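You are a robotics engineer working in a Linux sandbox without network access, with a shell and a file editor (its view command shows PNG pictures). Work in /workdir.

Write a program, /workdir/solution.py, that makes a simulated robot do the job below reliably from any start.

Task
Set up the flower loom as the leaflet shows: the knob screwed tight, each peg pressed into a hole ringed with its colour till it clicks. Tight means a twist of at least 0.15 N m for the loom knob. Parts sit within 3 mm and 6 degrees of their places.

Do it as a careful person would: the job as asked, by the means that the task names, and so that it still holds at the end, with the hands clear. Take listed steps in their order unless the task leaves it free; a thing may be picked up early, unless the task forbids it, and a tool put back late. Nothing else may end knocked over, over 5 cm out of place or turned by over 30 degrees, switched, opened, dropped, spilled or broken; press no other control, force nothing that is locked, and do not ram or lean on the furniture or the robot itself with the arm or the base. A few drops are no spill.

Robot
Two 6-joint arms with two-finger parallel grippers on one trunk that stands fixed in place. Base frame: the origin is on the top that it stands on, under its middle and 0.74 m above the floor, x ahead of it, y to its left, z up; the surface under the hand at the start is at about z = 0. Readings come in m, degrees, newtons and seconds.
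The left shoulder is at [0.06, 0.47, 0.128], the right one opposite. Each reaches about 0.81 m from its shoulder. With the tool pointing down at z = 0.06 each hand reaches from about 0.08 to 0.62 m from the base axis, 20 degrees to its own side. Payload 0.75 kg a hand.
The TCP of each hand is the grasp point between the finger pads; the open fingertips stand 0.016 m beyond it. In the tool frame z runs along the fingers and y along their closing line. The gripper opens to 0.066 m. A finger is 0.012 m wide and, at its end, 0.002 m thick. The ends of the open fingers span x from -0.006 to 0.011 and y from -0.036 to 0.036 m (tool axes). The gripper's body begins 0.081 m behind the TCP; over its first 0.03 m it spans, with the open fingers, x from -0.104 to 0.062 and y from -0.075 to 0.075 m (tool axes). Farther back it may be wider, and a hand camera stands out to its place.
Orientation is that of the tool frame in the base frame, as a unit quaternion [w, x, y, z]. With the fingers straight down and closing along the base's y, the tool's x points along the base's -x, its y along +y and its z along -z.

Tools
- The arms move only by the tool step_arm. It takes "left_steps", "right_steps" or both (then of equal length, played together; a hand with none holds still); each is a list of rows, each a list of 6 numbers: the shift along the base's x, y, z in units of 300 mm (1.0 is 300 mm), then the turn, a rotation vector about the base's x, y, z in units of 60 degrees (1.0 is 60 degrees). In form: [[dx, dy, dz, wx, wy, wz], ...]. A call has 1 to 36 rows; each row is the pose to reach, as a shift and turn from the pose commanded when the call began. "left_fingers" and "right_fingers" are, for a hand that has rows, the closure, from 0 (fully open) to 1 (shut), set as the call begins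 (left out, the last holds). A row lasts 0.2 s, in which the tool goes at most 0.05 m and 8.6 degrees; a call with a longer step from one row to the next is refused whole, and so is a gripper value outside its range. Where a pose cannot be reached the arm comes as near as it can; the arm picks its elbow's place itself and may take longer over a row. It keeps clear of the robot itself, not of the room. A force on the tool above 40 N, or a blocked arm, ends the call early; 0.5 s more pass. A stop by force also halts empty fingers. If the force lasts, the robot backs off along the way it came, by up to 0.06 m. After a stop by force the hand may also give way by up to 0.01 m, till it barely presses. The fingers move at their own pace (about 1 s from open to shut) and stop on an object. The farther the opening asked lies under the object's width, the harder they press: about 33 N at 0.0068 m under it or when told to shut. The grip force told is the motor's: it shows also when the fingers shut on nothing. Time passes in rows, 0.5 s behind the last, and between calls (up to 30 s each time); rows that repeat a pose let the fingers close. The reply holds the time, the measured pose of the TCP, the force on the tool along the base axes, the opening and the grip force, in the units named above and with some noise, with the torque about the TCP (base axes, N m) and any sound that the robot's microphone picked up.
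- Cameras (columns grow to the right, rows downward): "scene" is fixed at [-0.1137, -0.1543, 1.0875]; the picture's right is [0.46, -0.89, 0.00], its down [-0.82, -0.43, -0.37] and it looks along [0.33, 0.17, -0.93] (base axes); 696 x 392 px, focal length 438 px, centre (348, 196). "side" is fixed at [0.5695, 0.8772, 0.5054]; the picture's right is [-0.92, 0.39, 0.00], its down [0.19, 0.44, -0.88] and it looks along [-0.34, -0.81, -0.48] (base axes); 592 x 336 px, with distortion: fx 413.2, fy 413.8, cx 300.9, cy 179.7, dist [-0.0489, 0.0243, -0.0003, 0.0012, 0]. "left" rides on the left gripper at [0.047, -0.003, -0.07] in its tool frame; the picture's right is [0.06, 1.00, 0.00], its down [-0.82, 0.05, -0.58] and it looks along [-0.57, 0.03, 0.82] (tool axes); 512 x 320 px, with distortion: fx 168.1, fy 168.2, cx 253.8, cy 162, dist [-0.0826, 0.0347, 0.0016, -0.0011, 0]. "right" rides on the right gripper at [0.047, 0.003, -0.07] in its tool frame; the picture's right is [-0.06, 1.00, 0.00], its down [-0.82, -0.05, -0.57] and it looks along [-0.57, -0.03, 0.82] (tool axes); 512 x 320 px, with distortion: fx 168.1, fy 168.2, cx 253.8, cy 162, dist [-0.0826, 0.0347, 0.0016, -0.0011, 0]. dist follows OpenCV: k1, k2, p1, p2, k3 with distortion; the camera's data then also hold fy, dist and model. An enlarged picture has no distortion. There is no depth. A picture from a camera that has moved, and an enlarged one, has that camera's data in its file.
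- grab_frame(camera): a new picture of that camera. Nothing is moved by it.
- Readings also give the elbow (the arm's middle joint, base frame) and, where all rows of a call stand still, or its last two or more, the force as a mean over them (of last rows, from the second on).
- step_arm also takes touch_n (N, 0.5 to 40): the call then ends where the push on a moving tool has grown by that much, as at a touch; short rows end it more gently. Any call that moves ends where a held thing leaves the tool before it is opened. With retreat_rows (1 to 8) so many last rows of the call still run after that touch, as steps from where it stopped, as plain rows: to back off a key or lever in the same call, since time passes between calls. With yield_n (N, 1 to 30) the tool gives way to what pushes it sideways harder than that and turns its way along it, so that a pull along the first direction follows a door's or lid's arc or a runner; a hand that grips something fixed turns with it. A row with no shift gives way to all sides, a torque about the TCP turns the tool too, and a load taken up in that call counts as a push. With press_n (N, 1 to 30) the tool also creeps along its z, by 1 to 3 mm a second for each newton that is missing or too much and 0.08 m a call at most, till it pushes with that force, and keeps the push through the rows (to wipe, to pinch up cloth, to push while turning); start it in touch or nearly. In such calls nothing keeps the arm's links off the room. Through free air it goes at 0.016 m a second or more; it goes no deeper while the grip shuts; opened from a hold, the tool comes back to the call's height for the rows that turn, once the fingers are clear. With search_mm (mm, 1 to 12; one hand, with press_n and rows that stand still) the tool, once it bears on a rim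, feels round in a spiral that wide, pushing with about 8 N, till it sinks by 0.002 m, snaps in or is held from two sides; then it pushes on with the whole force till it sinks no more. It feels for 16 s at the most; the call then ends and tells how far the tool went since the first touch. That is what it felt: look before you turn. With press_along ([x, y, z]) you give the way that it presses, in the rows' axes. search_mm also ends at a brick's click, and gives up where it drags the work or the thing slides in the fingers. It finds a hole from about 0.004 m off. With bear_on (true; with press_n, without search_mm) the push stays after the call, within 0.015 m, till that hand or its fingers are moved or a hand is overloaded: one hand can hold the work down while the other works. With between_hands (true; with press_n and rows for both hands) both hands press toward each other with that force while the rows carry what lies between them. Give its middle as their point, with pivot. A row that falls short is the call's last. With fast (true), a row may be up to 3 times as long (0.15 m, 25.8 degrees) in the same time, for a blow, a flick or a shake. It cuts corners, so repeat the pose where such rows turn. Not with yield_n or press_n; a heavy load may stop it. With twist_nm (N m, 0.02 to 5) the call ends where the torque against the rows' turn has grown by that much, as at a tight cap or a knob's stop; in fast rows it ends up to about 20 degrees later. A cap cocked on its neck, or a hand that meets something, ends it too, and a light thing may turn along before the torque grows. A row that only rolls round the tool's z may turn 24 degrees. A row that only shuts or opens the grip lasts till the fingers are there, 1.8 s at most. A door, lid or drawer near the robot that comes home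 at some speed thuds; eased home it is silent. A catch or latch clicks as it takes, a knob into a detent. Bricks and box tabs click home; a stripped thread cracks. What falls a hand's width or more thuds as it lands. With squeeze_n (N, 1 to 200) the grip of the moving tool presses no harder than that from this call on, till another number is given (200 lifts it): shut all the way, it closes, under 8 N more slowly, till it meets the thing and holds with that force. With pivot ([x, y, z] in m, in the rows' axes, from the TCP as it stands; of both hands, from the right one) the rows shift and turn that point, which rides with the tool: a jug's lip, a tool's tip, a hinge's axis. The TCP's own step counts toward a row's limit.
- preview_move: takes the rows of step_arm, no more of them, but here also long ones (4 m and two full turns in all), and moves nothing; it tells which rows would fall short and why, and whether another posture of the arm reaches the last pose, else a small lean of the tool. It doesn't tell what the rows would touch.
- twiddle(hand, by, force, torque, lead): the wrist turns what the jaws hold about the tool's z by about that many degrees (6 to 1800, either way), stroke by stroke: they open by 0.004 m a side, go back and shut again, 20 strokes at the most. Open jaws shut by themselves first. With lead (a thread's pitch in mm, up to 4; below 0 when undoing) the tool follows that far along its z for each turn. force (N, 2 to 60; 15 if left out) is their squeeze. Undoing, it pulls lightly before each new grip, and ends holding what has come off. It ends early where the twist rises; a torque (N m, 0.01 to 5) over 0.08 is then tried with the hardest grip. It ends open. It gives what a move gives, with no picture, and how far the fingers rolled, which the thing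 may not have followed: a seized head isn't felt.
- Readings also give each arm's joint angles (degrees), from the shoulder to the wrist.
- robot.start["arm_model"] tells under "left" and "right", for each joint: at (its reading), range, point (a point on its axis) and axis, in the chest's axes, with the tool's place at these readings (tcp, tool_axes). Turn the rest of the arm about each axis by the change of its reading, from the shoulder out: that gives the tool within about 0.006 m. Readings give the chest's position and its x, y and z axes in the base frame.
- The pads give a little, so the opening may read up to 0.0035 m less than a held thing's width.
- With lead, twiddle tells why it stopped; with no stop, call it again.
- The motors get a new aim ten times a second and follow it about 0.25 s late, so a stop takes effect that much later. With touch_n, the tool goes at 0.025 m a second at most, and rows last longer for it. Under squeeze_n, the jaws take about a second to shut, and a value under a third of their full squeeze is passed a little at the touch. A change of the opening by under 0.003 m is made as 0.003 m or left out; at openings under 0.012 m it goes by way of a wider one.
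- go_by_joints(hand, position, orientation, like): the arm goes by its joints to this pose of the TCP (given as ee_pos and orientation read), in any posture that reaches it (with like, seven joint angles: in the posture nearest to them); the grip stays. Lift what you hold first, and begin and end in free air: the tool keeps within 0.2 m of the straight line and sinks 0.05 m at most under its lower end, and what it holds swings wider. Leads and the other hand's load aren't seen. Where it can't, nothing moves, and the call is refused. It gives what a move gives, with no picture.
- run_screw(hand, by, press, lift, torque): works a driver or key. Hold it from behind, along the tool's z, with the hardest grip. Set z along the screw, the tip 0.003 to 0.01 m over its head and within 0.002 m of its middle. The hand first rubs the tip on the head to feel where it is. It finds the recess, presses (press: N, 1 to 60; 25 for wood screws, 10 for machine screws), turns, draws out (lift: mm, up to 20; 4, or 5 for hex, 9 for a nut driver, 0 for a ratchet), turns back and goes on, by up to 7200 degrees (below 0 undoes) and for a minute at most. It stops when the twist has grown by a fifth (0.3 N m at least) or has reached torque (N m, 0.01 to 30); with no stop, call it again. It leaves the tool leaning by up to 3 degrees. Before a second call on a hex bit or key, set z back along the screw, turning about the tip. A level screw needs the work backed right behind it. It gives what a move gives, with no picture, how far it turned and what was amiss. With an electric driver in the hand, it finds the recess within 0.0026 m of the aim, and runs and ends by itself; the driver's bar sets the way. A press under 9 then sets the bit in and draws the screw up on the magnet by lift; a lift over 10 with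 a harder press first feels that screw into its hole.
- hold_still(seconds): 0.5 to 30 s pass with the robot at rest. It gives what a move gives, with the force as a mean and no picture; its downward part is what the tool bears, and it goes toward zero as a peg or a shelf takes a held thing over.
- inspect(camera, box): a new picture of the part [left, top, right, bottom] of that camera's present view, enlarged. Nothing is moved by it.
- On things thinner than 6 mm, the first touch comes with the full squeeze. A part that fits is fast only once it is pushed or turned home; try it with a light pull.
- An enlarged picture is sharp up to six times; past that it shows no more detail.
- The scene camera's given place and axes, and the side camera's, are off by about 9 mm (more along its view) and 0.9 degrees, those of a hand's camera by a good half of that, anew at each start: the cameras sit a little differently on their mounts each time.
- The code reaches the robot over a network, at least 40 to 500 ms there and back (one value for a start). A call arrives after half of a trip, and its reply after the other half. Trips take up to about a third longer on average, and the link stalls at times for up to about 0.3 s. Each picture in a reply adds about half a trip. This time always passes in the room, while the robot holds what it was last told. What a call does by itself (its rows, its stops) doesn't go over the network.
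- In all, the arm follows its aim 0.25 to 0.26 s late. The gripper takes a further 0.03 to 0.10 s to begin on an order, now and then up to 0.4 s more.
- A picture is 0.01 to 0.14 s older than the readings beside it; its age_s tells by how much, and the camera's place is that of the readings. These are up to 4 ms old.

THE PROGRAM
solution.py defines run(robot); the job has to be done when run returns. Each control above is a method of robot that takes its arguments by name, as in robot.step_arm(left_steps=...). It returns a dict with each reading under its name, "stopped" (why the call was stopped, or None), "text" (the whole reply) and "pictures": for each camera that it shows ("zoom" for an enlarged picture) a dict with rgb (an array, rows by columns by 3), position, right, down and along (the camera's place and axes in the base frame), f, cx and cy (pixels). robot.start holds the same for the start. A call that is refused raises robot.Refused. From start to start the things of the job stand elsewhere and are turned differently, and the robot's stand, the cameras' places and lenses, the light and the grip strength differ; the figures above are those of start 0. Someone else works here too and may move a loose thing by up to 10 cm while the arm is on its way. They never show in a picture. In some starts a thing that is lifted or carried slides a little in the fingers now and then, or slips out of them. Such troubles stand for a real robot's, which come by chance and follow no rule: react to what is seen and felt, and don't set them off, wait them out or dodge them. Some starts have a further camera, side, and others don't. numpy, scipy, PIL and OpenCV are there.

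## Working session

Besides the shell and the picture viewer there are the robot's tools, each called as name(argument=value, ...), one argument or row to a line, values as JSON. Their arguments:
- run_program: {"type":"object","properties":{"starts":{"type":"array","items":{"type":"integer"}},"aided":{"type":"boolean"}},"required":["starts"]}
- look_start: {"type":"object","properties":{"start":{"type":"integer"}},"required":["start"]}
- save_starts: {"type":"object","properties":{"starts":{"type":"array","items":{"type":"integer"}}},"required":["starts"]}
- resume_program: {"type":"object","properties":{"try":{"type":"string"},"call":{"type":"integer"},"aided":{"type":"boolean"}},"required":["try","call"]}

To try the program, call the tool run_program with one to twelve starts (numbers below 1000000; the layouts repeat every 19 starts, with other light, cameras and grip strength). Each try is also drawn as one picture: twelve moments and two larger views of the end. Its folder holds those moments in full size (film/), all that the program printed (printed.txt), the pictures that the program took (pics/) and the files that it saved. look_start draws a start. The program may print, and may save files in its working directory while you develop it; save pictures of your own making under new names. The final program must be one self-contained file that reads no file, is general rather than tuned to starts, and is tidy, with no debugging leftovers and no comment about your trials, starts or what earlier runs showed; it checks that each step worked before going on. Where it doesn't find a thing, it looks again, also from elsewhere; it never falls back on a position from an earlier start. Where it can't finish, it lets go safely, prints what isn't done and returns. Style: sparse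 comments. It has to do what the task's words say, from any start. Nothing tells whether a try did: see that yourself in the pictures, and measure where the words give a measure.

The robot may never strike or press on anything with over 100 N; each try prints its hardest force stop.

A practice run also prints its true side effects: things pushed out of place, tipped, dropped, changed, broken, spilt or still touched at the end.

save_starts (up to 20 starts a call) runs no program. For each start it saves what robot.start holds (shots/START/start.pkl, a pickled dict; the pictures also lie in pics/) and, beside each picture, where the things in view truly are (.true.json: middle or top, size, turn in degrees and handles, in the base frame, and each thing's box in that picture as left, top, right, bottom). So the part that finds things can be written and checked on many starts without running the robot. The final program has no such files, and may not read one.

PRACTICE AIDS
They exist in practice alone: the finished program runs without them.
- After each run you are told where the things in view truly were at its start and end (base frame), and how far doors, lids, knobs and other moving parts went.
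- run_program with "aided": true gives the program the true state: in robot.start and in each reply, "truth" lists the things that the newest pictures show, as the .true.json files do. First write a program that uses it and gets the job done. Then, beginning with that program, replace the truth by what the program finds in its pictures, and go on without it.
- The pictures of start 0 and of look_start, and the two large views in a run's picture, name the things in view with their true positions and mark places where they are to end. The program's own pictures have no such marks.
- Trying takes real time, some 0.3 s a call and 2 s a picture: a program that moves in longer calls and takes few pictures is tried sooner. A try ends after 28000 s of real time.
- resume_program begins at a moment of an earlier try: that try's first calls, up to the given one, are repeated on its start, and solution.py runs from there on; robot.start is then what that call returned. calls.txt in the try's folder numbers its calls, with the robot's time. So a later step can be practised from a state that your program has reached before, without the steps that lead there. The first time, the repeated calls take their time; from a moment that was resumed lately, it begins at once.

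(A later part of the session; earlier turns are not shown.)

```bash
cd /workdir && ls && wc -l src/*.py dev/*.py && cat build.sh && cat src/a_base.py src/b_view.py
```

```text
build.sh
dev
mont.py
pics
runs
shots
solution.py
src
start0
v
   125 src/a_base.py
   120 src/b_view.py
   206 src/c_parts.py
   284 src/d_arm.py
    89 src/e_room.py
    45 src/f_calib.py
   190 src/g_find.py
   211 src/h_job.py
   171 src/i_steps.py
     2 dev/cal0.py
    60 dev/cal1.py
    53 dev/dbg.py
    41 dev/e1.py
    18 dev/e2.py
    56 dev/e3.py
    25 dev/e4.py
    16 dev/e5.py
    17 dev/e6.py
    18 dev/e7.py
    29 dev/fake.py
     8 dev/fr1.py
    26 dev/geo1.py
    38 dev/geo2.py
    59 dev/k0.py
    31 dev/l5.py
     4 dev/m1.py
    28 dev/m2.py
    25 dev/m3.py
    21 dev/m4.py
    19 dev/m5.py
    16 dev/off.py
    18 dev/ortho.py
    17 dev/p2.py
     7 dev/p4.py
    12 dev/t1.py
    15 dev/t10.py
    17 dev/t11.py
    17 dev/t12.py
    13 dev/t13.py
     4 dev/t14.py
    29 dev/t2.py
    13 dev/t3.py
    19 dev/t4.py
    14 dev/t5.py
    12 dev/t6.py
    15 dev/t7.py
    20 dev/t8.py
    30 dev/t9.py
  2323 total
#!/bin/bash
# build.sh [dev files...]
cd /workdir; cat src/*.py > solution.py
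for f in "$@"; do cat dev/$f.py >> solution.py; done
python3 -c "import ast;ast.parse(open('solution.py').read())"; wc -l solution.py
"""Assembles the flower loom: ring, disc and knob, then the pegs colour by colour."""
import itertools

import cv2
import numpy as np
from scipy import ndimage
from scipy.optimize import least_squares
from scipy.spatial.distance import cdist

MM = 1e-3
DEG = np.pi / 180
UP = np.array([0., 0., 1.])
DOWN = np.diag([-1., 1., -1.])


class Failed(Exception):
    pass


# ---------------------------------------------------------------- geometry

def unit(v):
    return np.asarray(v, float) / np.linalg.norm(v)


def rot(v):
    return cv2.Rodrigues(np.asarray(v, float))[0]


def rotvec(R):
    return cv2.Rodrigues(np.ascontiguousarray(R[:3, :3], float))[0].ravel()


def pose(R=np.eye(3), p=(0, 0, 0)):
    T = np.eye(4)
    T[:3, :3], T[:3, 3] = R, p
    return T


def flat(x, y, z, yaw):
    return pose(rot(UP * yaw), (x, y, z))


def inv(T):
    return pose(T[:3, :3].T, -T[:3, :3].T @ T[:3, 3])


def apply(T, points):
    return np.asarray(points) @ T[:3, :3].T + T[:3, 3]


def shifted(T, d):
    return pose(T[:3, :3], T[:3, 3] + d)


def backed(T, d):
    return shifted(T, -T[:3, 2] * d)


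def nudged(T, x):
    return pose(rot(x[3:6]) @ T[:3, :3], T[:3, 3] + x[:3])


def difference(A, B):
    return np.r_[A[:3, 3] - B[:3, 3], rotvec(A[:3, :3] @ B[:3, :3].T)]


def axes(x, z):
    z = unit(z)
    y = unit(np.cross(z, x))
    return np.c_[np.cross(y, z), y, z]


def yaw_of(T):
    return np.arctan2(T[1, 0], T[0, 0])


def tilt_of(T):
    return np.arccos(np.clip(T[2, 2], -1, 1))


def wrap(angle, period=2 * np.pi):
    return (angle + period / 2) % period - period / 2


def polar(radius, angles, z=0.):
    angles = np.asarray(angles, float)
    return np.stack([radius * np.cos(angles), radius * np.sin(angles), np.full_like(angles, z)], -1)


def dist(a, b):
    return np.linalg.norm(np.asarray(a) - b, axis=-1)


def quaternion_matrix(q):
    w, x, y, z = unit(q)
    return np.array([[1 - 2 * (y * y + z * z), 2 * (x * y - w * z), 2 * (x * z + w * y)],
                     [2 * (x * y + w * z), 1 - 2 * (x * x + z * z), 2 * (y * z - w * x)],
                     [2 * (x * z - w * y), 2 * (y * z + w * x), 1 - 2 * (x * x + y * y)]])


def quaternion(R):
    v = rotvec(R)
    angle = np.linalg.norm(v)
    return np.r_[np.cos(angle / 2), v * np.sinc(angle / (2 * np.pi)) / 2]


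def solve(misses, x, scales, rounds=25):
    """Damped least squares; `scales` are sizes of comparable weight for the unknowns."""
    r, damping = misses(x), 1e-3
    for _ in range(rounds):
        J = np.array([(misses(x + d * .02) - r) / .02 for d in np.diag(scales)]).T
        H = J.T @ J
        for _ in range(6):
            step = -np.linalg.solve(H + damping * np.diag(np.diag(H) + 1e-6), J.T @ r)
            trial = misses(x + step * scales)
            if trial @ trial < r @ r:
                break
            damping *= 8
        else:
            break
        x, r, damping = x + step * scales, trial, damping / 4
        if np.abs(step).max() < .02:
            break
    return x, r @ r

# ---------------------------------------------------------------- pictures

def camera_pose(picture):
    return pose(axes(picture['right'], picture['along']), picture['position'])


def grown(mask, pixels):
    return (cv2.distanceTransform(1 - mask, cv2.DIST_L2, 3) <= pixels).astype(np.uint8)


def blobs(mask, least):
    """The pixels of each patch of a mask with at least that area."""
    count, labels, stats, _ = cv2.connectedComponentsWithStats(mask.astype(np.uint8))
    return [np.argwhere(labels == k)[:, ::-1] for k in range(1, count) if stats[k, 4] >= least]


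class View:
    """An undistorted picture with the pose of its camera."""

    def __init__(self, picture, T, arm=None, q=None):
        self.rgb, self.f, self.T, self.arm, self.q = picture['rgb'], picture['f'], T, arm, q
        self.centre = np.array([picture['cx'], picture['cy']])
        self.size = np.array(self.rgb.shape[1::-1])
        self.hidden = np.zeros(self.rgb.shape[:2], np.uint8)
        self.balance((0, 0))

    def balance(self, tint):
        self.tint, self._scores = tint, None

    def project(self, points):
        c = apply(inv(self.T), points)
        return c[..., :2] / np.maximum(c[..., 2:], 1e-3) * self.f + self.centre

    def shows(self, points, margin=0):
        px = self.project(points)
        return ((px >= margin) & (px <= self.size - 1 - margin)).all(-1)

    def clear(self, point, margin=8):
        return self.shows(point, margin) and not self.sample(self.hidden, self.project([point]))[0]

    def steepness(self, point):
        return unit(self.T[:3, 3] - point)[2]

    def rays(self, px):
        n = (np.asarray(px, float) - self.centre) / self.f
        d = np.concatenate([n, np.ones_like(n[..., :1])], -1) @ self.T[:3, :3].T
        return d / np.linalg.norm(d, axis=-1, keepdims=True)

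    def on_plane(self, px, z):
        d = self.rays(px)
        return self.T[:3, 3] + d * (z - self.T[2, 3]) / np.minimum(d[..., 2:], -1e-3)

    def scale(self, point):
        """Pixels per metre at a point."""
        return self.f / max(apply(inv(self.T), point)[2], 1e-3)

    def score(self, colour):
        """Above 1 where a pixel has that colour, whatever its brightness."""
        if self._scores is None:
            smooth = cv2.GaussianBlur(self.rgb.astype(np.float32), (0, 0), .7)
            log = np.log(smooth + 4)
            u, v = log[..., 0] - log[..., 1] - self.tint[0], log[..., 2] - log[..., 1] - self.tint[1]
            light = smooth.max(-1)
            lit = np.clip(light / 30, 0, 1)
            self._scores = dict(
                purple=np.minimum(v / .25, (u + .1) / .1) * lit, red=np.minimum((u + .6 * v) / .5, (u - v) / .3) * lit,
                teal=-u / .4 * lit, yellow=(-v - .7 * np.maximum(u, 0)) / .55 * lit,
                wood=u / .1, u=u, v=v, light=light, pale=smooth.min(-1))
        return self._scores[colour]

    def sample(self, image, px):
        return ndimage.map_coordinates(image, [px[..., 1], px[..., 0]], order=1, mode='nearest')

    def mask(self, colour):
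        return (self.score(colour) > 1).astype(np.uint8)

    def edge(self, mask, within, count):
        """Points on the edge of a mask, where the picture is half way between the colours on both sides."""
        contours, _ = cv2.findContours(mask & grown(within, 3), cv2.RETR_EXTERNAL, cv2.CHAIN_APPROX_NONE)
        px = np.vstack([c[:, 0] for c in contours] + [np.zeros((0, 2))])
        px = px[((px > 3) & (px < self.size - 4)).all(1) & (self.sample(within & ~self.hidden, px) > .5)]
        px = px[np.linspace(0, len(px) - 1, min(count, len(px))).astype(int)]
        soft = cv2.GaussianBlur(mask.astype(np.float32), (0, 0), 2)
        inward = np.stack([self.sample(cv2.Sobel(soft, cv2.CV_32F, *d), px) for d in ((1, 0), (0, 1))], -1)
        inward /= dist(inward, 0)[:, None] + 1e-9
        steps = np.linspace(-3, 3, 13)[:, None]
        for _ in range(2):
            across = px[:, None] - inward[:, None] * steps
            colours = np.stack([self.sample(self.rgb[..., k].astype(np.float32), across) for k in range(3)], -1)
            colours -= colours[:, -2:].mean(1, keepdims=True)
            contrast = colours[:, :2].mean(1)
            share = np.einsum('nkc,nc->nk', colours, contrast) / (dist(contrast, 0)[:, None] ** 2 + 1)
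            px = px - inward * (np.clip(share, -.2, 1.2).mean(1, keepdims=True) - .5) * 6.5
        return px[dist(contrast, 0) > 14]

    def outline(self, mask, within, count=120):
        return self.T[:3, 3], self.rays(self.edge(mask, within, count))

    def hull(self, points):
        mask = np.zeros(self.rgb.shape[:2], np.uint8)
        px = np.clip(self.project(points), -4000, 4000)
        cv2.fillConvexPoly(mask, cv2.convexHull(np.round(px).astype(np.int32)), 1)
        return mask

    def rims(self, colour):
        """Middles and diameters, in pixels, of the whole coloured rims round holes."""
        contours, tree = cv2.findContours(self.mask(colour), cv2.RETR_CCOMP, cv2.CHAIN_APPROX_NONE)
        found = []
        for i, contour in enumerate(contours):
            px = contour[:, 0]
            if tree[0, i, 3] >= 0 or tree[0, i, 2] < 0 or len(px) < 16:
                continue
            if px.min() < 1 or (px > self.size - 2).any():
                continue
            middle, (minor, major), _ = cv2.fitEllipse(contour)
            if minor > .35 * major and abs(cv2.contourArea(contour) / (np.pi * minor * major / 4) - 1) < .035:
                found.append((*middle, major))
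        return np.array(found).reshape(-1, 3)
```

```bash
cd /workdir && cat src/c_parts.py src/d_arm.py
```

```text
# ---------------------------------------------------------------- the parts

RIM = 8.5 * MM
PLATE, PLATE_TOP, WHEEL_TOP, STUD_TOP = 98 * MM, 28 * MM, 42 * MM, 70 * MM


class Wheel:
    """The ring or the disc. Its frame lies in its top face, with x through a hole of the first colour."""

    def __init__(self, name, colours, circle, turn, tubes):
        self.name, self.colours, self.circle, self.turn = name, colours, circle, turn
        self.holes = polar(circle, np.arange(8) * np.pi / 4)
        self.tubes = np.array(tubes) * MM
        self.radius = self.tubes[0, 0]
        self.balls = np.c_[polar(circle, np.arange(24) * np.pi / 12, -7 * MM), [13 * MM] * 24]

    def middle(self, T):
        return T[:3, 3]

    def cover(self, view, T):
        return view.hull(apply(T, np.vstack([polar(r, np.arange(24) * np.pi / 12, z) for r, *ends, _ in self.tubes for z in ends])))

    def match(self, view, z, yaw=0.):
        """The wheel's pose, taken as level at height z, and its rims as (hole numbers, pixels)."""
        rims = np.array([(k, *r) for k, colour in enumerate(self.colours) for r in view.rims(colour)]).reshape(-1, 4)
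        places = view.on_plane(rims[:, 1:3], z)
        sizes = np.array([r[3] / view.scale(p) / (2 * RIM) for r, p in zip(rims, places)])
        keep = (sizes > .7) & (sizes < 1.8)
        kind, px, xy = rims[keep, 0].astype(int), rims[keep, 1:3], places[keep] @ [1, 1j, 0]
        model = self.holes @ [1, 1j, 0]
        best = (2, None, None)
        for i, j in itertools.combinations(range(len(xy)), 2):
            for k in range(kind[j], 8, 2):
                if k == kind[i]:
                    continue
                turn = (xy[j] - xy[i]) / (model[k] - model[kind[i]])
                if abs(abs(turn) - 1) > .15:
                    continue
                gaps = np.abs(xy[:, None] - xy[i] - turn * (model - model[kind[i]]))
                gaps[kind[:, None] != np.arange(8) % 2] = 1
                misses = gaps.min(1) / (.15 * self.circle)
                quality = np.clip(1 - misses ** 2, 0, 1).sum()
                if quality > best[0] + 1e-6:
                    best = (quality, misses < 1, gaps.argmin(1))
        if best[0] < 2.5:
            return None
        xy, px, index = xy[best[1]], px[best[1]], best[2][best[1]]
        turn = np.angle(np.vdot(model[index] - model[index].mean(), xy - xy.mean()))
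        middle = xy.mean() - np.exp(1j * turn) * model[index].mean()
        quarters = int(np.round(wrap(turn - yaw) / (np.pi / 2)))
        return flat(middle.real, middle.imag, z, turn - quarters * np.pi / 2), (index + 2 * quarters) % 8, px

    def spot(self, view, T, reach):
        """The rims that show near where this pose puts them, as (hole numbers, pixels)."""
        holes, index, px = apply(T, self.holes), [], []
        for first, colour in enumerate(self.colours):
            for *middle, size in view.rims(colour):
                k = first + 2 * dist(view.project(holes[first::2]), middle).argmin()
                scale = view.scale(holes[k])
                if dist(view.project(holes[k]), middle) < reach * scale and .7 < size / scale / (2 * RIM) < 1.8:
                    index.append(k)
                    px.append(middle)
        return np.array(index, int), np.array(px)

    def misses(self, T, view, index, px):
        """How far, in mm, the rims were seen from where this pose puts them."""
        holes = apply(T, self.holes[index])
        return ((view.project(holes) - px) / view.scale(holes.mean(0)) / MM).ravel()

    def fit(self, T, sightings, give):
        """The pose that suits the sightings (view, hole numbers, pixels) and stays within `give` of T."""
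        misses = lambda x: np.concatenate([self.misses(nudged(T, x), *s) for s in sightings] + [.15 * x / give])
        result = least_squares(misses, np.zeros(6), x_scale=give, loss='soft_l1', f_scale=.3)
        return nudged(T, result.x), np.median(np.abs(result.fun[:-6]))

    def off_rims(self, T, eye, rays, first):
        """For rays at the rims of one colour: how far each lands outside the nearest rim, and that hole's number."""
        eye, rays = apply(inv(T), eye), rays @ T[:3, :3]
        away = cdist(eye - rays * eye[2] / rays[:, 2:], self.holes[first::2])
        return away.min(1) - RIM, first + 2 * away.argmin(1)

    def trace(self, T, views, give, reach):
        """Fits the wheel to all that shows of its rims' edges; returns its pose and the share seen of each rim."""
        start, x, give = T, np.zeros(6), np.array(give)
        whole = [(view, *found) for view in views for found in [self.spot(view, T, reach)] if len(found[0])]
        if whole:
            T = self.fit(T, whole, give)[0]
            x = difference(T, start)
        for band in (2.5 * MM, 1.2 * MM):
            outlines = []
            for view, first in itertools.product(views, (0, 1)):
                eye, rays = view.outline(view.mask(self.colours[first]), 1 - view.hidden, 3000)
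                rays = rays[np.abs(self.off_rims(T, eye, rays, first)[0]) < band]
                outlines.append((eye, rays[::len(rays) // 200 + 1], first))
            gaps = lambda x: np.concatenate([self.off_rims(nudged(start, x), *outline)[0] for outline in outlines]) / (band / 3)
            x, _ = solve(lambda x: np.r_[.3 * gaps(x) / np.hypot(1, gaps(x)), x / give], x, np.repeat([MM, .01], 3), 12)
            T = nudged(start, x)
        seen = np.zeros((8, 12), bool)
        for eye, rays, first in outlines:
            gaps, index = self.off_rims(T, eye, rays, first)
            landing = apply(inv(T), eye + rays * ((T[:3, 3] - eye) @ T[:3, 2] / (rays @ T[:3, 2]))[:, None]) - self.holes[index]
            sector = (np.arctan2(landing[:, 1], landing[:, 0]) // (np.pi / 6)).astype(int) % 12
            seen[index[np.abs(gaps) < .6 * MM], sector[np.abs(gaps) < .6 * MM]] = True
        note('   trace', self.name, len(whole) and sum(len(w[1]) for w in whole), seen.sum(1), np.median(np.concatenate([self.off_rims(T, *o)[0] for o in outlines] + [[0]])) * 1e3)
        return T, seen.mean(1)


RING = Wheel('ring', ('teal', 'yellow'), 75 * MM, 0, [(88, -14, 0, 62)])
DISC = Wheel('disc', ('purple', 'red'), 43 * MM, 22.5 * DEG, [(56, -14, 0, 0), (15, 0, 16, 0)])


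class Solid:
    """A turned part, given by its outline (mm along z from the top, mm of radius)."""

    CELL, PAD = .2 * MM, 30 * MM

    def __init__(self, name, outline, tubes):
        self.name, self.outline, self.tubes = name, np.array(outline) * MM, np.array(tubes) * MM
        self.length, self.radius = self.outline.max(0)
        shape = np.round((self.outline.max(0) + [2 * self.PAD, self.PAD]) / self.CELL).astype(int)
        cells = np.moveaxis(np.indices(shape), 0, -1) * self.CELL - [self.PAD, 0]
        corners = np.vstack([[0, 0], self.outline, [self.length, 0]])
        self.depth = np.min([dist(cells, a + np.clip((cells - a) @ (b - a) / ((b - a) @ (b - a)), 0, 1)[..., None] * (b - a))
                             for a, b in zip(corners, corners[1:])], 0)
        self.depth[cells[..., 1] < np.interp(cells[..., 0], *self.outline.T, left=-1, right=-1)] *= -1
        self.balls = np.array([(0, 0, s, self.radius) for s in np.linspace(self.radius, self.length - self.radius, 7)])

    def middle(self, T):
        return T[:3, 3] + T[:3, 2] * self.length / 2

    def at(self, middle, axis):
        axis = unit(axis)
        return pose(axes(UP if abs(axis[2]) < .9 else [1, 0, 0], axis), middle - axis * self.length / 2)

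    def gaps(self, T, eye, rays):
        """How far each ray passes from the surface; below 0 where it cuts the part."""
        eye, rays = apply(inv(T), eye), rays @ T[:3, :3]
        reach = np.hypot(self.length / 2, self.radius)
        t = rays @ (UP * self.length / 2 - eye)
        for span in (np.linspace(-reach, reach, 31), np.linspace(-reach, reach, 13) / 18):
            x, y, z = (eye[k] + (t[:, None] + span) * rays[:, k:k + 1] for k in range(3))
            depth = ndimage.map_coordinates(self.depth, [(z + self.PAD) / self.CELL, np.hypot(x, y) / self.CELL], order=1, mode='nearest')
            t = t + span[depth.argmin(1)]
        return depth.min(1)

    def cover(self, view, T):
        """The pixels that the part takes up."""
        rings = [apply(T, polar(r, np.arange(16) * np.pi / 8, s)) for s, r in self.outline]
        return np.bitwise_or.reduce([view.hull(np.vstack(pair)) for pair in zip(rings, rings[1:])])

    def fit(self, T, outlines, give, coarse=True):
        """Moves the part till it touches the rays of the outlines, given as (eye, rays)."""
        middle = self.middle(T)

        def posed(x):
            R = T[:3, :3] @ rot([x[3], x[4], 0])
            return pose(R, middle + x[:3] - R[:, 2] * self.length / 2)

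        def misses(x, scale):
            gaps = np.concatenate([self.gaps(posed(x), eye, rays) for eye, rays in outlines]) / scale
            return np.r_[np.sign(gaps) * np.sqrt(np.log1p(gaps ** 2)) if scale > MM else gaps / np.hypot(1, gaps), x / give]

        x = np.zeros(5)
        for scale in [2 * MM] * coarse + [.6 * MM]:
            x, _ = solve(lambda x: misses(x, scale), x, np.repeat([MM, .04], [3, 2]), 12)
        return posed(x)

    def overlap(self, T, shots):
        """The share of the part that lies on the masks of the shots, given as (view, mask)."""
        both = seen = 0
        for view, mask in shots:
            cover, area = self.cover(view, T) & ~view.hidden, view.scale(self.middle(T)) ** 2
            both, seen = both + (cover & mask).sum() / area, seen + cover.sum() / area
        return both / (seen + (5 * MM) ** 2)

    def trace(self, T, shots, give, reaches=(7 * MM, 2.5 * MM)):
        """Fits the part to the edges of the masks near it; returns its pose and overlap."""
        count = 40 + 120 // max(1, len(shots))
        for reach in reaches:
            outlines = [view.outline(mask, grown(self.cover(view, T), reach * view.scale(self.middle(T))), count) for view, mask in shots]
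            outlines = [(eye, rays) for eye, rays in outlines if len(rays) > 8]
            if not outlines:
                return T, 0.
            T = self.fit(T, outlines, np.array(give), reach > 3 * MM)
        return T, self.overlap(T, shots)


PEG = Solid('peg', [(0, 3.9), (2.6, 5.9), (6.5, 5.9), (8.7, 4.4), (32.7, 4.4), (35.2, 6), (36.9, 6), (37, 2.9), (47, 2.9), (48, 1.8)],
            [(6, 0, 8, 0), (4.4, 0, 48, 0), (6, 34, 37, 0)])
KNOB = Solid('knob', [(0, 12.5), (4, 13.7), (16, 13.7), (20, 12.5)], [(14, 0, 20, 0)])
COLOURS = ('purple', 'red', 'teal', 'yellow')


class Thing:
    """A part on the table, on the loom or in a hand."""

    def __init__(self, part, T, colour=None):
        self.part, self.T, self.colour = part, T, colour

    @property
    def middle(self):
        return self.part.middle(self.T)

    def blocks(self):
        return [tube(self.T, *size) for size in self.part.tubes]


# ---------------------------------------------------------------- arms

JOINTS = [0, 1, 3, 4, 5, 6]
OPEN = 66 * MM
TIP = np.array([3, 0, 15]) * MM
AHEAD = 10 * DEG


def hand_balls():
    """The shut hand as balls in the tool frame: place, radius and the side of the finger that each rides on."""
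    balls = []
    for side, z in itertools.product((1, -1), np.r_[15:-9:-2, -13:-62:-7]):
        r = 0 if z > -10 else 5
        low, high = np.interp(-z, [-15, 0, 20, 60], [-2.5, -7.5, -15, -28]), np.interp(-z, [-15, 0, 20, 60], [8.5, 11.5, 16.5, 28])
        inner, outer = .14 * (15 - z), 1.7 + .47 * (15 - z)
        for x in np.linspace(low + r, high - r, int((high - low) / (3 + r)) + 1):
            balls += [(x, side * y, z, r, side) for y in (inner + r, outer - r)]
    balls += [(x, y, -88, 20, 0) for x in (-12, 12) for y in range(-60, 61, 20)]
    balls += [(x, 0, z, 20, 0) for x in (28, 44) for z in (-88, -100)]
    balls += [(x, y, z, 20, 0) for x in (-40, -60, -80, -100) for y in (-6, 6) for z in (-106, -128)]
    balls += [(0, 0, z, 35, 0) for z in range(-125, -230, -25)]
    return np.array(balls) * [MM, MM, MM, MM, 1]


HAND = hand_balls()


def hand_at(T, opening):
    places = HAND[:, :3] + np.outer(HAND[:, 4], [0, opening / 2, 0])
    return np.c_[apply(T, places), HAND[:, 3]]


class Arm:
    """Poses and `q` are calibrated ones; `aim` is the command, in the motors' own angles."""

    STIFFNESS = np.array([43, 265, 227, 10.4, 37, 10.4])
    LIGHT = np.array([1, 0, 0, 1, 1, 1], bool)

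    def __init__(self, robot, name):
        self.robot, self.name = robot, name
        start, model = robot.start, robot.start['arm_model'][name]
        chest = np.array(start['chest position'])
        self.zero = np.radians(model['at'])[JOINTS]
        self.limits = np.radians(model['range'])[JOINTS]
        self.points = np.array(model['point'])[JOINTS] + chest
        self.axes = np.array([unit(model['axis'][j]) for j in JOINTS])
        x, _, z = model['tool_axes']
        self.home = pose(axes(x, z), model['tcp'] + chest)
        self.shoulder = self.points[1]
        self.side = np.sign(self.shoulder[1])
        self.lens = start['pictures'][name]
        self.given_mount = inv(self.home) @ camera_pose(self.lens)
        self.mount = self.given_mount.copy()
        self.offset = np.zeros(6)
        self.aim = self.zero.copy()
        self.slack = np.zeros(6)
        self.bias = np.zeros(6)
        self.held, self.grip = None, np.eye(4)
        self.tint = (0, 0)
        self.heard = ''
        self.adrift, self.parked = True, False
        self.read(start)

    def chain(self, q):
        T, points, spin = np.eye(4), [], []
        for p, a, angle in zip(self.points, self.axes, q - self.zero):
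            points.append(T[:3, :3] @ p + T[:3, 3])
            spin.append(T[:3, :3] @ a)
            R = rot(a * angle)
            T = T @ pose(R, p - R @ p)
        return T @ self.home, np.array(points), np.array(spin)

    def fk(self, q):
        return self.chain(q)[0]

    def jacobian(self, q):
        T, points, spin = self.chain(q)
        return T, np.vstack([np.cross(spin, T[:3, 3] - points).T, spin.T])

    def ik(self, T, margin=6 * DEG):
        """The posture with the elbow up and the wrist bent down, or None."""
        upper, fore = self.points[2] - self.shoulder, self.points[4] - self.points[2]
        a, b = dist(upper, 0), dist(fore, 0)
        wrist = T[:3, 3] - dist(self.home[:3, 3], self.points[4]) * T[:3, 2] - self.shoulder
        span = dist(wrist, 0)
        if not .1 < span < (a + b) * (1 - margin / 15):
            return None
        rise = np.arcsin(wrist[2] / span)
        high = rise + np.arccos((a * a + span * span - b * b) / (2 * a * span))
        low = rise - np.arccos((b * b + span * span - a * a) / (2 * b * span))
        bearing = np.arctan2(wrist[1], wrist[0])
        lift = np.arctan2(upper[2], upper[:2] @ unit(fore[:2])) - high
        forearm = rot(UP * bearing) @ rot([0, -low, 0])
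        z, x = T[:3, 2] @ forearm, T[:3, 0] @ forearm
        roll, bend = np.arctan2(-z[1], -z[2]), np.arccos(np.clip(z[0], -1, 1))
        x = x @ rot([-roll, 0, 0]) @ rot([0, bend, 0])
        q = np.array([bearing * self.axes[0, 2], self.zero[1] + lift, self.zero[2] + np.arcsin(fore[2] / b) - low - lift,
                      roll * self.axes[3] @ -unit(fore), bend, np.arctan2(x[1], -x[2]) * self.axes[5] @ self.home[:3, 2]])
        inside = (q > self.limits[:, 0] + margin) & (q < self.limits[:, 1] - margin)
        return q if inside.all() and bend > 3 * margin and abs(roll) < 130 * DEG else None

    def polished(self, q, T):
        F, J = self.jacobian(q)
        return q + np.linalg.solve(J, difference(T, F))

    def balls(self, q, opening=None):
        T, joints, _ = self.chain(q)
        links = np.vstack([np.linspace(joints[1], joints[2], 7), np.linspace(joints[2], joints[4], 7)])[3:]
        load = self.held.part.balls if self.held else np.zeros((0, 4))
        load = np.c_[apply(T @ self.grip, load[:, :3]), load[:, 3]]
        return np.vstack([hand_at(T, self.width if opening is None else opening), np.c_[links, np.where(dist(links, joints[2]) < .02, 55, 35) * MM], load])

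    def refined(self, q, T):
        """Joint readings sharpened by a pose reading."""
        F, J = self.jacobian(q)
        weight = 1 / np.r_[[.12 * MM] * 3, [.06 * DEG] * 3]
        A = np.vstack([J * weight[:, None], np.eye(6) / (.06 * DEG)])
        return q + np.linalg.lstsq(A, np.r_[difference(T, F) * weight, np.zeros(6)], rcond=None)[0]

    def read(self, reply):
        get = lambda key: reply[f'{self.name}_{key}']
        T = pose(quaternion_matrix(get('orientation')), get('ee_pos'))
        self.motors = self.refined(np.radians(get('joint angles'))[JOINTS], T)
        self.width, self.force = get('gripper_width'), np.array(get('ft_force'))
        self.reply = reply
        self.heard += ' '.join(line for line in reply.get('text', '').splitlines() if line.startswith('heard'))

    @property
    def q(self):
        return self.motors + self.offset

    @property
    def T(self):
        return self.fk(self.q)

    def stretch(self, q):
        return dist(self.chain(q)[1][4, :2], self.shoulder[:2])

    def sag(self, q):
        """Where the joints rest, beside their command, but for friction."""
        return np.array([0, 2.2 * self.stretch(q), .5, 0, 0, 0]) * DEG + self.bias

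    def friction(self, q):
        return np.array([.11, .25 + self.stretch(q), .35, .15, .15, .15]) * DEG

    @property
    def goal(self):
        """The posture in which the present command should leave a free arm."""
        return self.aim + self.sag(self.aim) - self.slack + self.offset

    def trim(self):
        """Takes the present posture as that of the free arm."""
        self.bias = self.bias + self.q - self.goal

    def anchor(self):
        """Rows are relative to the last command; this makes that command a known one."""
        self.bias = np.zeros(6)
        self.aim = self.motors - self.sag(self.motors)
        T = self.fk(self.aim)
        self.read(self.robot.go_by_joints(hand=self.name, position=T[:3, 3].tolist(), orientation=quaternion(T).tolist()))
        self.slack = np.clip(self.aim + self.sag(self.aim) - self.motors, -self.friction(self.aim), self.friction(self.aim))
        self.adrift = False

    def lose_track(self):
        self.aim, self.slack, self.adrift = self.motors - self.sag(self.motors), np.zeros(6), True

    def play(self, aims, opening=None, **options):
        if opening is not None:
            options[f'{self.name}_fingers'] = float(np.clip(1 - opening / OPEN, 0, 1))
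        for k in range(0, len(aims), 36):
            part, before = aims[k:k + 36], self.fk(self.aim)
            rows = [(difference(self.fk(q), before) / np.repeat([.3, 60 * DEG], 3)).tolist() for q in part]
            self.read(self.robot.step_arm(**{f'{self.name}_steps': rows}, **options))
            if self.reply['stopped']:
                self.lose_track()
                break
            band = self.friction(part[-1])
            for aim in part:
                self.aim, self.slack = aim, np.clip(self.slack + aim - self.aim, -band, band)
        return self.reply

    def follow(self, postures, speed=.2, rest=2, **options):
        """Runs through postures with a soft start and end, leading each joint by its friction."""
        path = np.array([self.goal, *postures])
        fine = np.concatenate([np.linspace(a, b, 6, endpoint=False) for a, b in zip(path, path[1:])] + [path[-1:]])
        poses = [self.fk(q) for q in fine]
        steps = np.array([difference(b, a) for a, b in zip(poses, poses[1:])])
        turn_rate = min(34, 10 + 150 * speed) * DEG
        seconds = np.maximum(dist(steps[:, :3], 0) / min(speed, .17), dist(steps[:, 3:], 0) / turn_rate)
        clock = np.r_[0, np.cumsum(np.maximum(seconds, np.abs(np.diff(fine, axis=0)).max(1) / (50 * DEG)) + 1e-9)]
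        n = int(np.ceil(clock[-1] / .2))
        pace = np.ones(1) if n < 2 else np.r_[.5, np.ones(n - 1), .5]
        ticks = np.r_[0, np.cumsum(pace)] / pace.sum() * clock[-1]
        marks = np.array([np.interp(ticks, clock, column) for column in fine.T]).T - self.offset
        aims, slack = [], self.slack
        for before, q in zip(marks, marks[1:]):
            band = self.friction(q)
            slack = np.clip(slack + (q - before) * band / (.12 * DEG), -band, band)
            aims.append(q - self.sag(q) + slack)
        return self.play(aims + aims[-1:] * rest, **options)

    def straight(self, T, q=None):
        start = self.fk(self.goal if q is None else q)
        d = difference(T, start)
        n = int(max(dist(d[:3], 0) / .012, dist(d[3:], 0) / (8 * DEG))) + 1
        poses = [nudged(start, d * k / n) for k in range(1, n + 1)]
        postures = [self.ik(P, margin=DEG) for P in poses]
        if any(q is None for q in postures):
            return None
        return [self.polished(q, P) for q, P in zip(postures, poses)]

    def line(self, T, speed=.1, **options):
        postures = self.straight(T)
        if postures is None:
            raise Failed(f'the {self.name} hand cannot reach {np.round(T[:3, 3], 3)}')
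        return self.follow(postures, speed, **options)

    def miss(self, T, point=TIP):
        return apply(inv(T) @ self.T, point) - point

    def settle(self, T, across=.7 * MM, along=1.5 * MM, point=TIP, tries=6, askew=1.5 * DEG):
        """Corrects the pose in free air till a point of the tool is where it should be."""
        for left in range(tries, -1, -1):
            self.trim()
            miss, turn = self.miss(T, point), difference(T, self.T)[3:]
            rough = abs(miss[2]) > along or dist(turn, 0) > askew
            good = not rough and dist(miss[:2], 0) < across * (1 + .08 * (tries - left))
            if good or not left:
                return good
            F, J = self.jacobian(self.q)
            J[:3] = T[:3, :3].T @ (J[:3] + np.cross(J[3:].T, F[:3, :3] @ point).T)
            weigh = 1 / np.array([.15 * MM, .15 * MM, .3 * MM if rough else 5 * MM, *[.5 * DEG] * 3])
            A = np.vstack([J * weigh[:, None], np.diag(np.where(self.LIGHT, 1, 1 if rough else 500) / DEG)])
            step = np.linalg.lstsq(A, np.r_[np.r_[-miss, turn] * weigh, np.zeros(6)], rcond=None)[0]
            step *= (np.abs(step) * dist(J[:3].T, 0) > .2 * MM) | (np.abs(step) > .3 * DEG)
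            # A joint that sticks cannot make a small step; it has to come from farther off.
            band, way = self.friction(self.q), np.sign(step)
            aim = self.aim + step * (1 if rough else .8) + np.abs(way) * (way * band - self.slack)
            back = way * self.LIGHT * np.array([.5, 0, 0, .9, .8, .9]) * DEG * (np.abs(step) < .8 * DEG)
            self.play([aim - back * k for k in (1, 1, .5, .2, 0, 0)])

    def lean(self, q, force, rest=2):
        """Commands the posture q with so much more as makes the soft joints push with that force."""
        F, J = self.jacobian(q)
        torque = J.T @ np.r_[force, np.cross(F[:3, :3] @ TIP, force)]
        return self.follow([q + torque / self.STIFFNESS], .03, rest)

    def fingers(self, opening, **options):
        rows = 2 + int(5 * abs(opening - self.width) / OPEN)
        return self.play([self.aim] * rows, opening, **options)

    def viewpoint(self, target, R, distance):
        """The pose with orientation R from which the target shows clear of the fingers."""
        return pose(R, target - R @ (np.array([-np.sin(AHEAD), 0, np.cos(AHEAD)]) * distance + self.mount[:3, 3]))

    def look(self, point=None, radius=None, box=None):
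        """An enlarged picture of a ball of that radius, of a box, or the whole view."""
        size = np.array(self.lens['rgb'].shape[1::-1], float)
        middle, half = size / 2, size / 2
        if point is not None:
            c = apply(inv(self.T @ self.mount), point)
            depth = max(c[2], .02)
            n = c[:2] / depth
            k1, k2 = self.lens.get('dist', [0, 0])[:2]
            middle = n * (1 + k1 * (n @ n) + k2 * (n @ n) ** 2) * self.lens['f'] + [self.lens['cx'], self.lens['cy']]
            half = size / size[1] * np.clip(radius / depth * self.lens['f'] * (1 + n @ n / 2), size[1] / 12, size[1] / 2)
            middle = np.clip(middle, half, size - half)
        box = np.r_[middle - half, middle + half] if box is None else np.tile(size, 2) * box
        picture = self.robot.inspect(camera=self.name, box=np.round(box).astype(int).tolist())['pictures']['zoom']
        self.motors = self.refined(self.motors, camera_pose(picture) @ inv(self.given_mount))
        view = View(picture, self.T @ self.mount, self, self.motors.copy())
        view.balance(self.tint)
        fingers = hand_at(self.T, self.width)[:, :3]
        for side in (1, -1):
            view.hidden |= view.hull(fingers[(HAND[:, 4] == side) & (HAND[:, 2] > -45 * MM)])
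        grow = int(1.6 * MM * view.scale(self.T[:3, 3])) | 1
        view.hidden = cv2.dilate(view.hidden, np.ones((grow, grow)))
        return view

    def placed(self, view):
        view.T = self.fk(view.q + self.offset) @ self.mount
        return view
```

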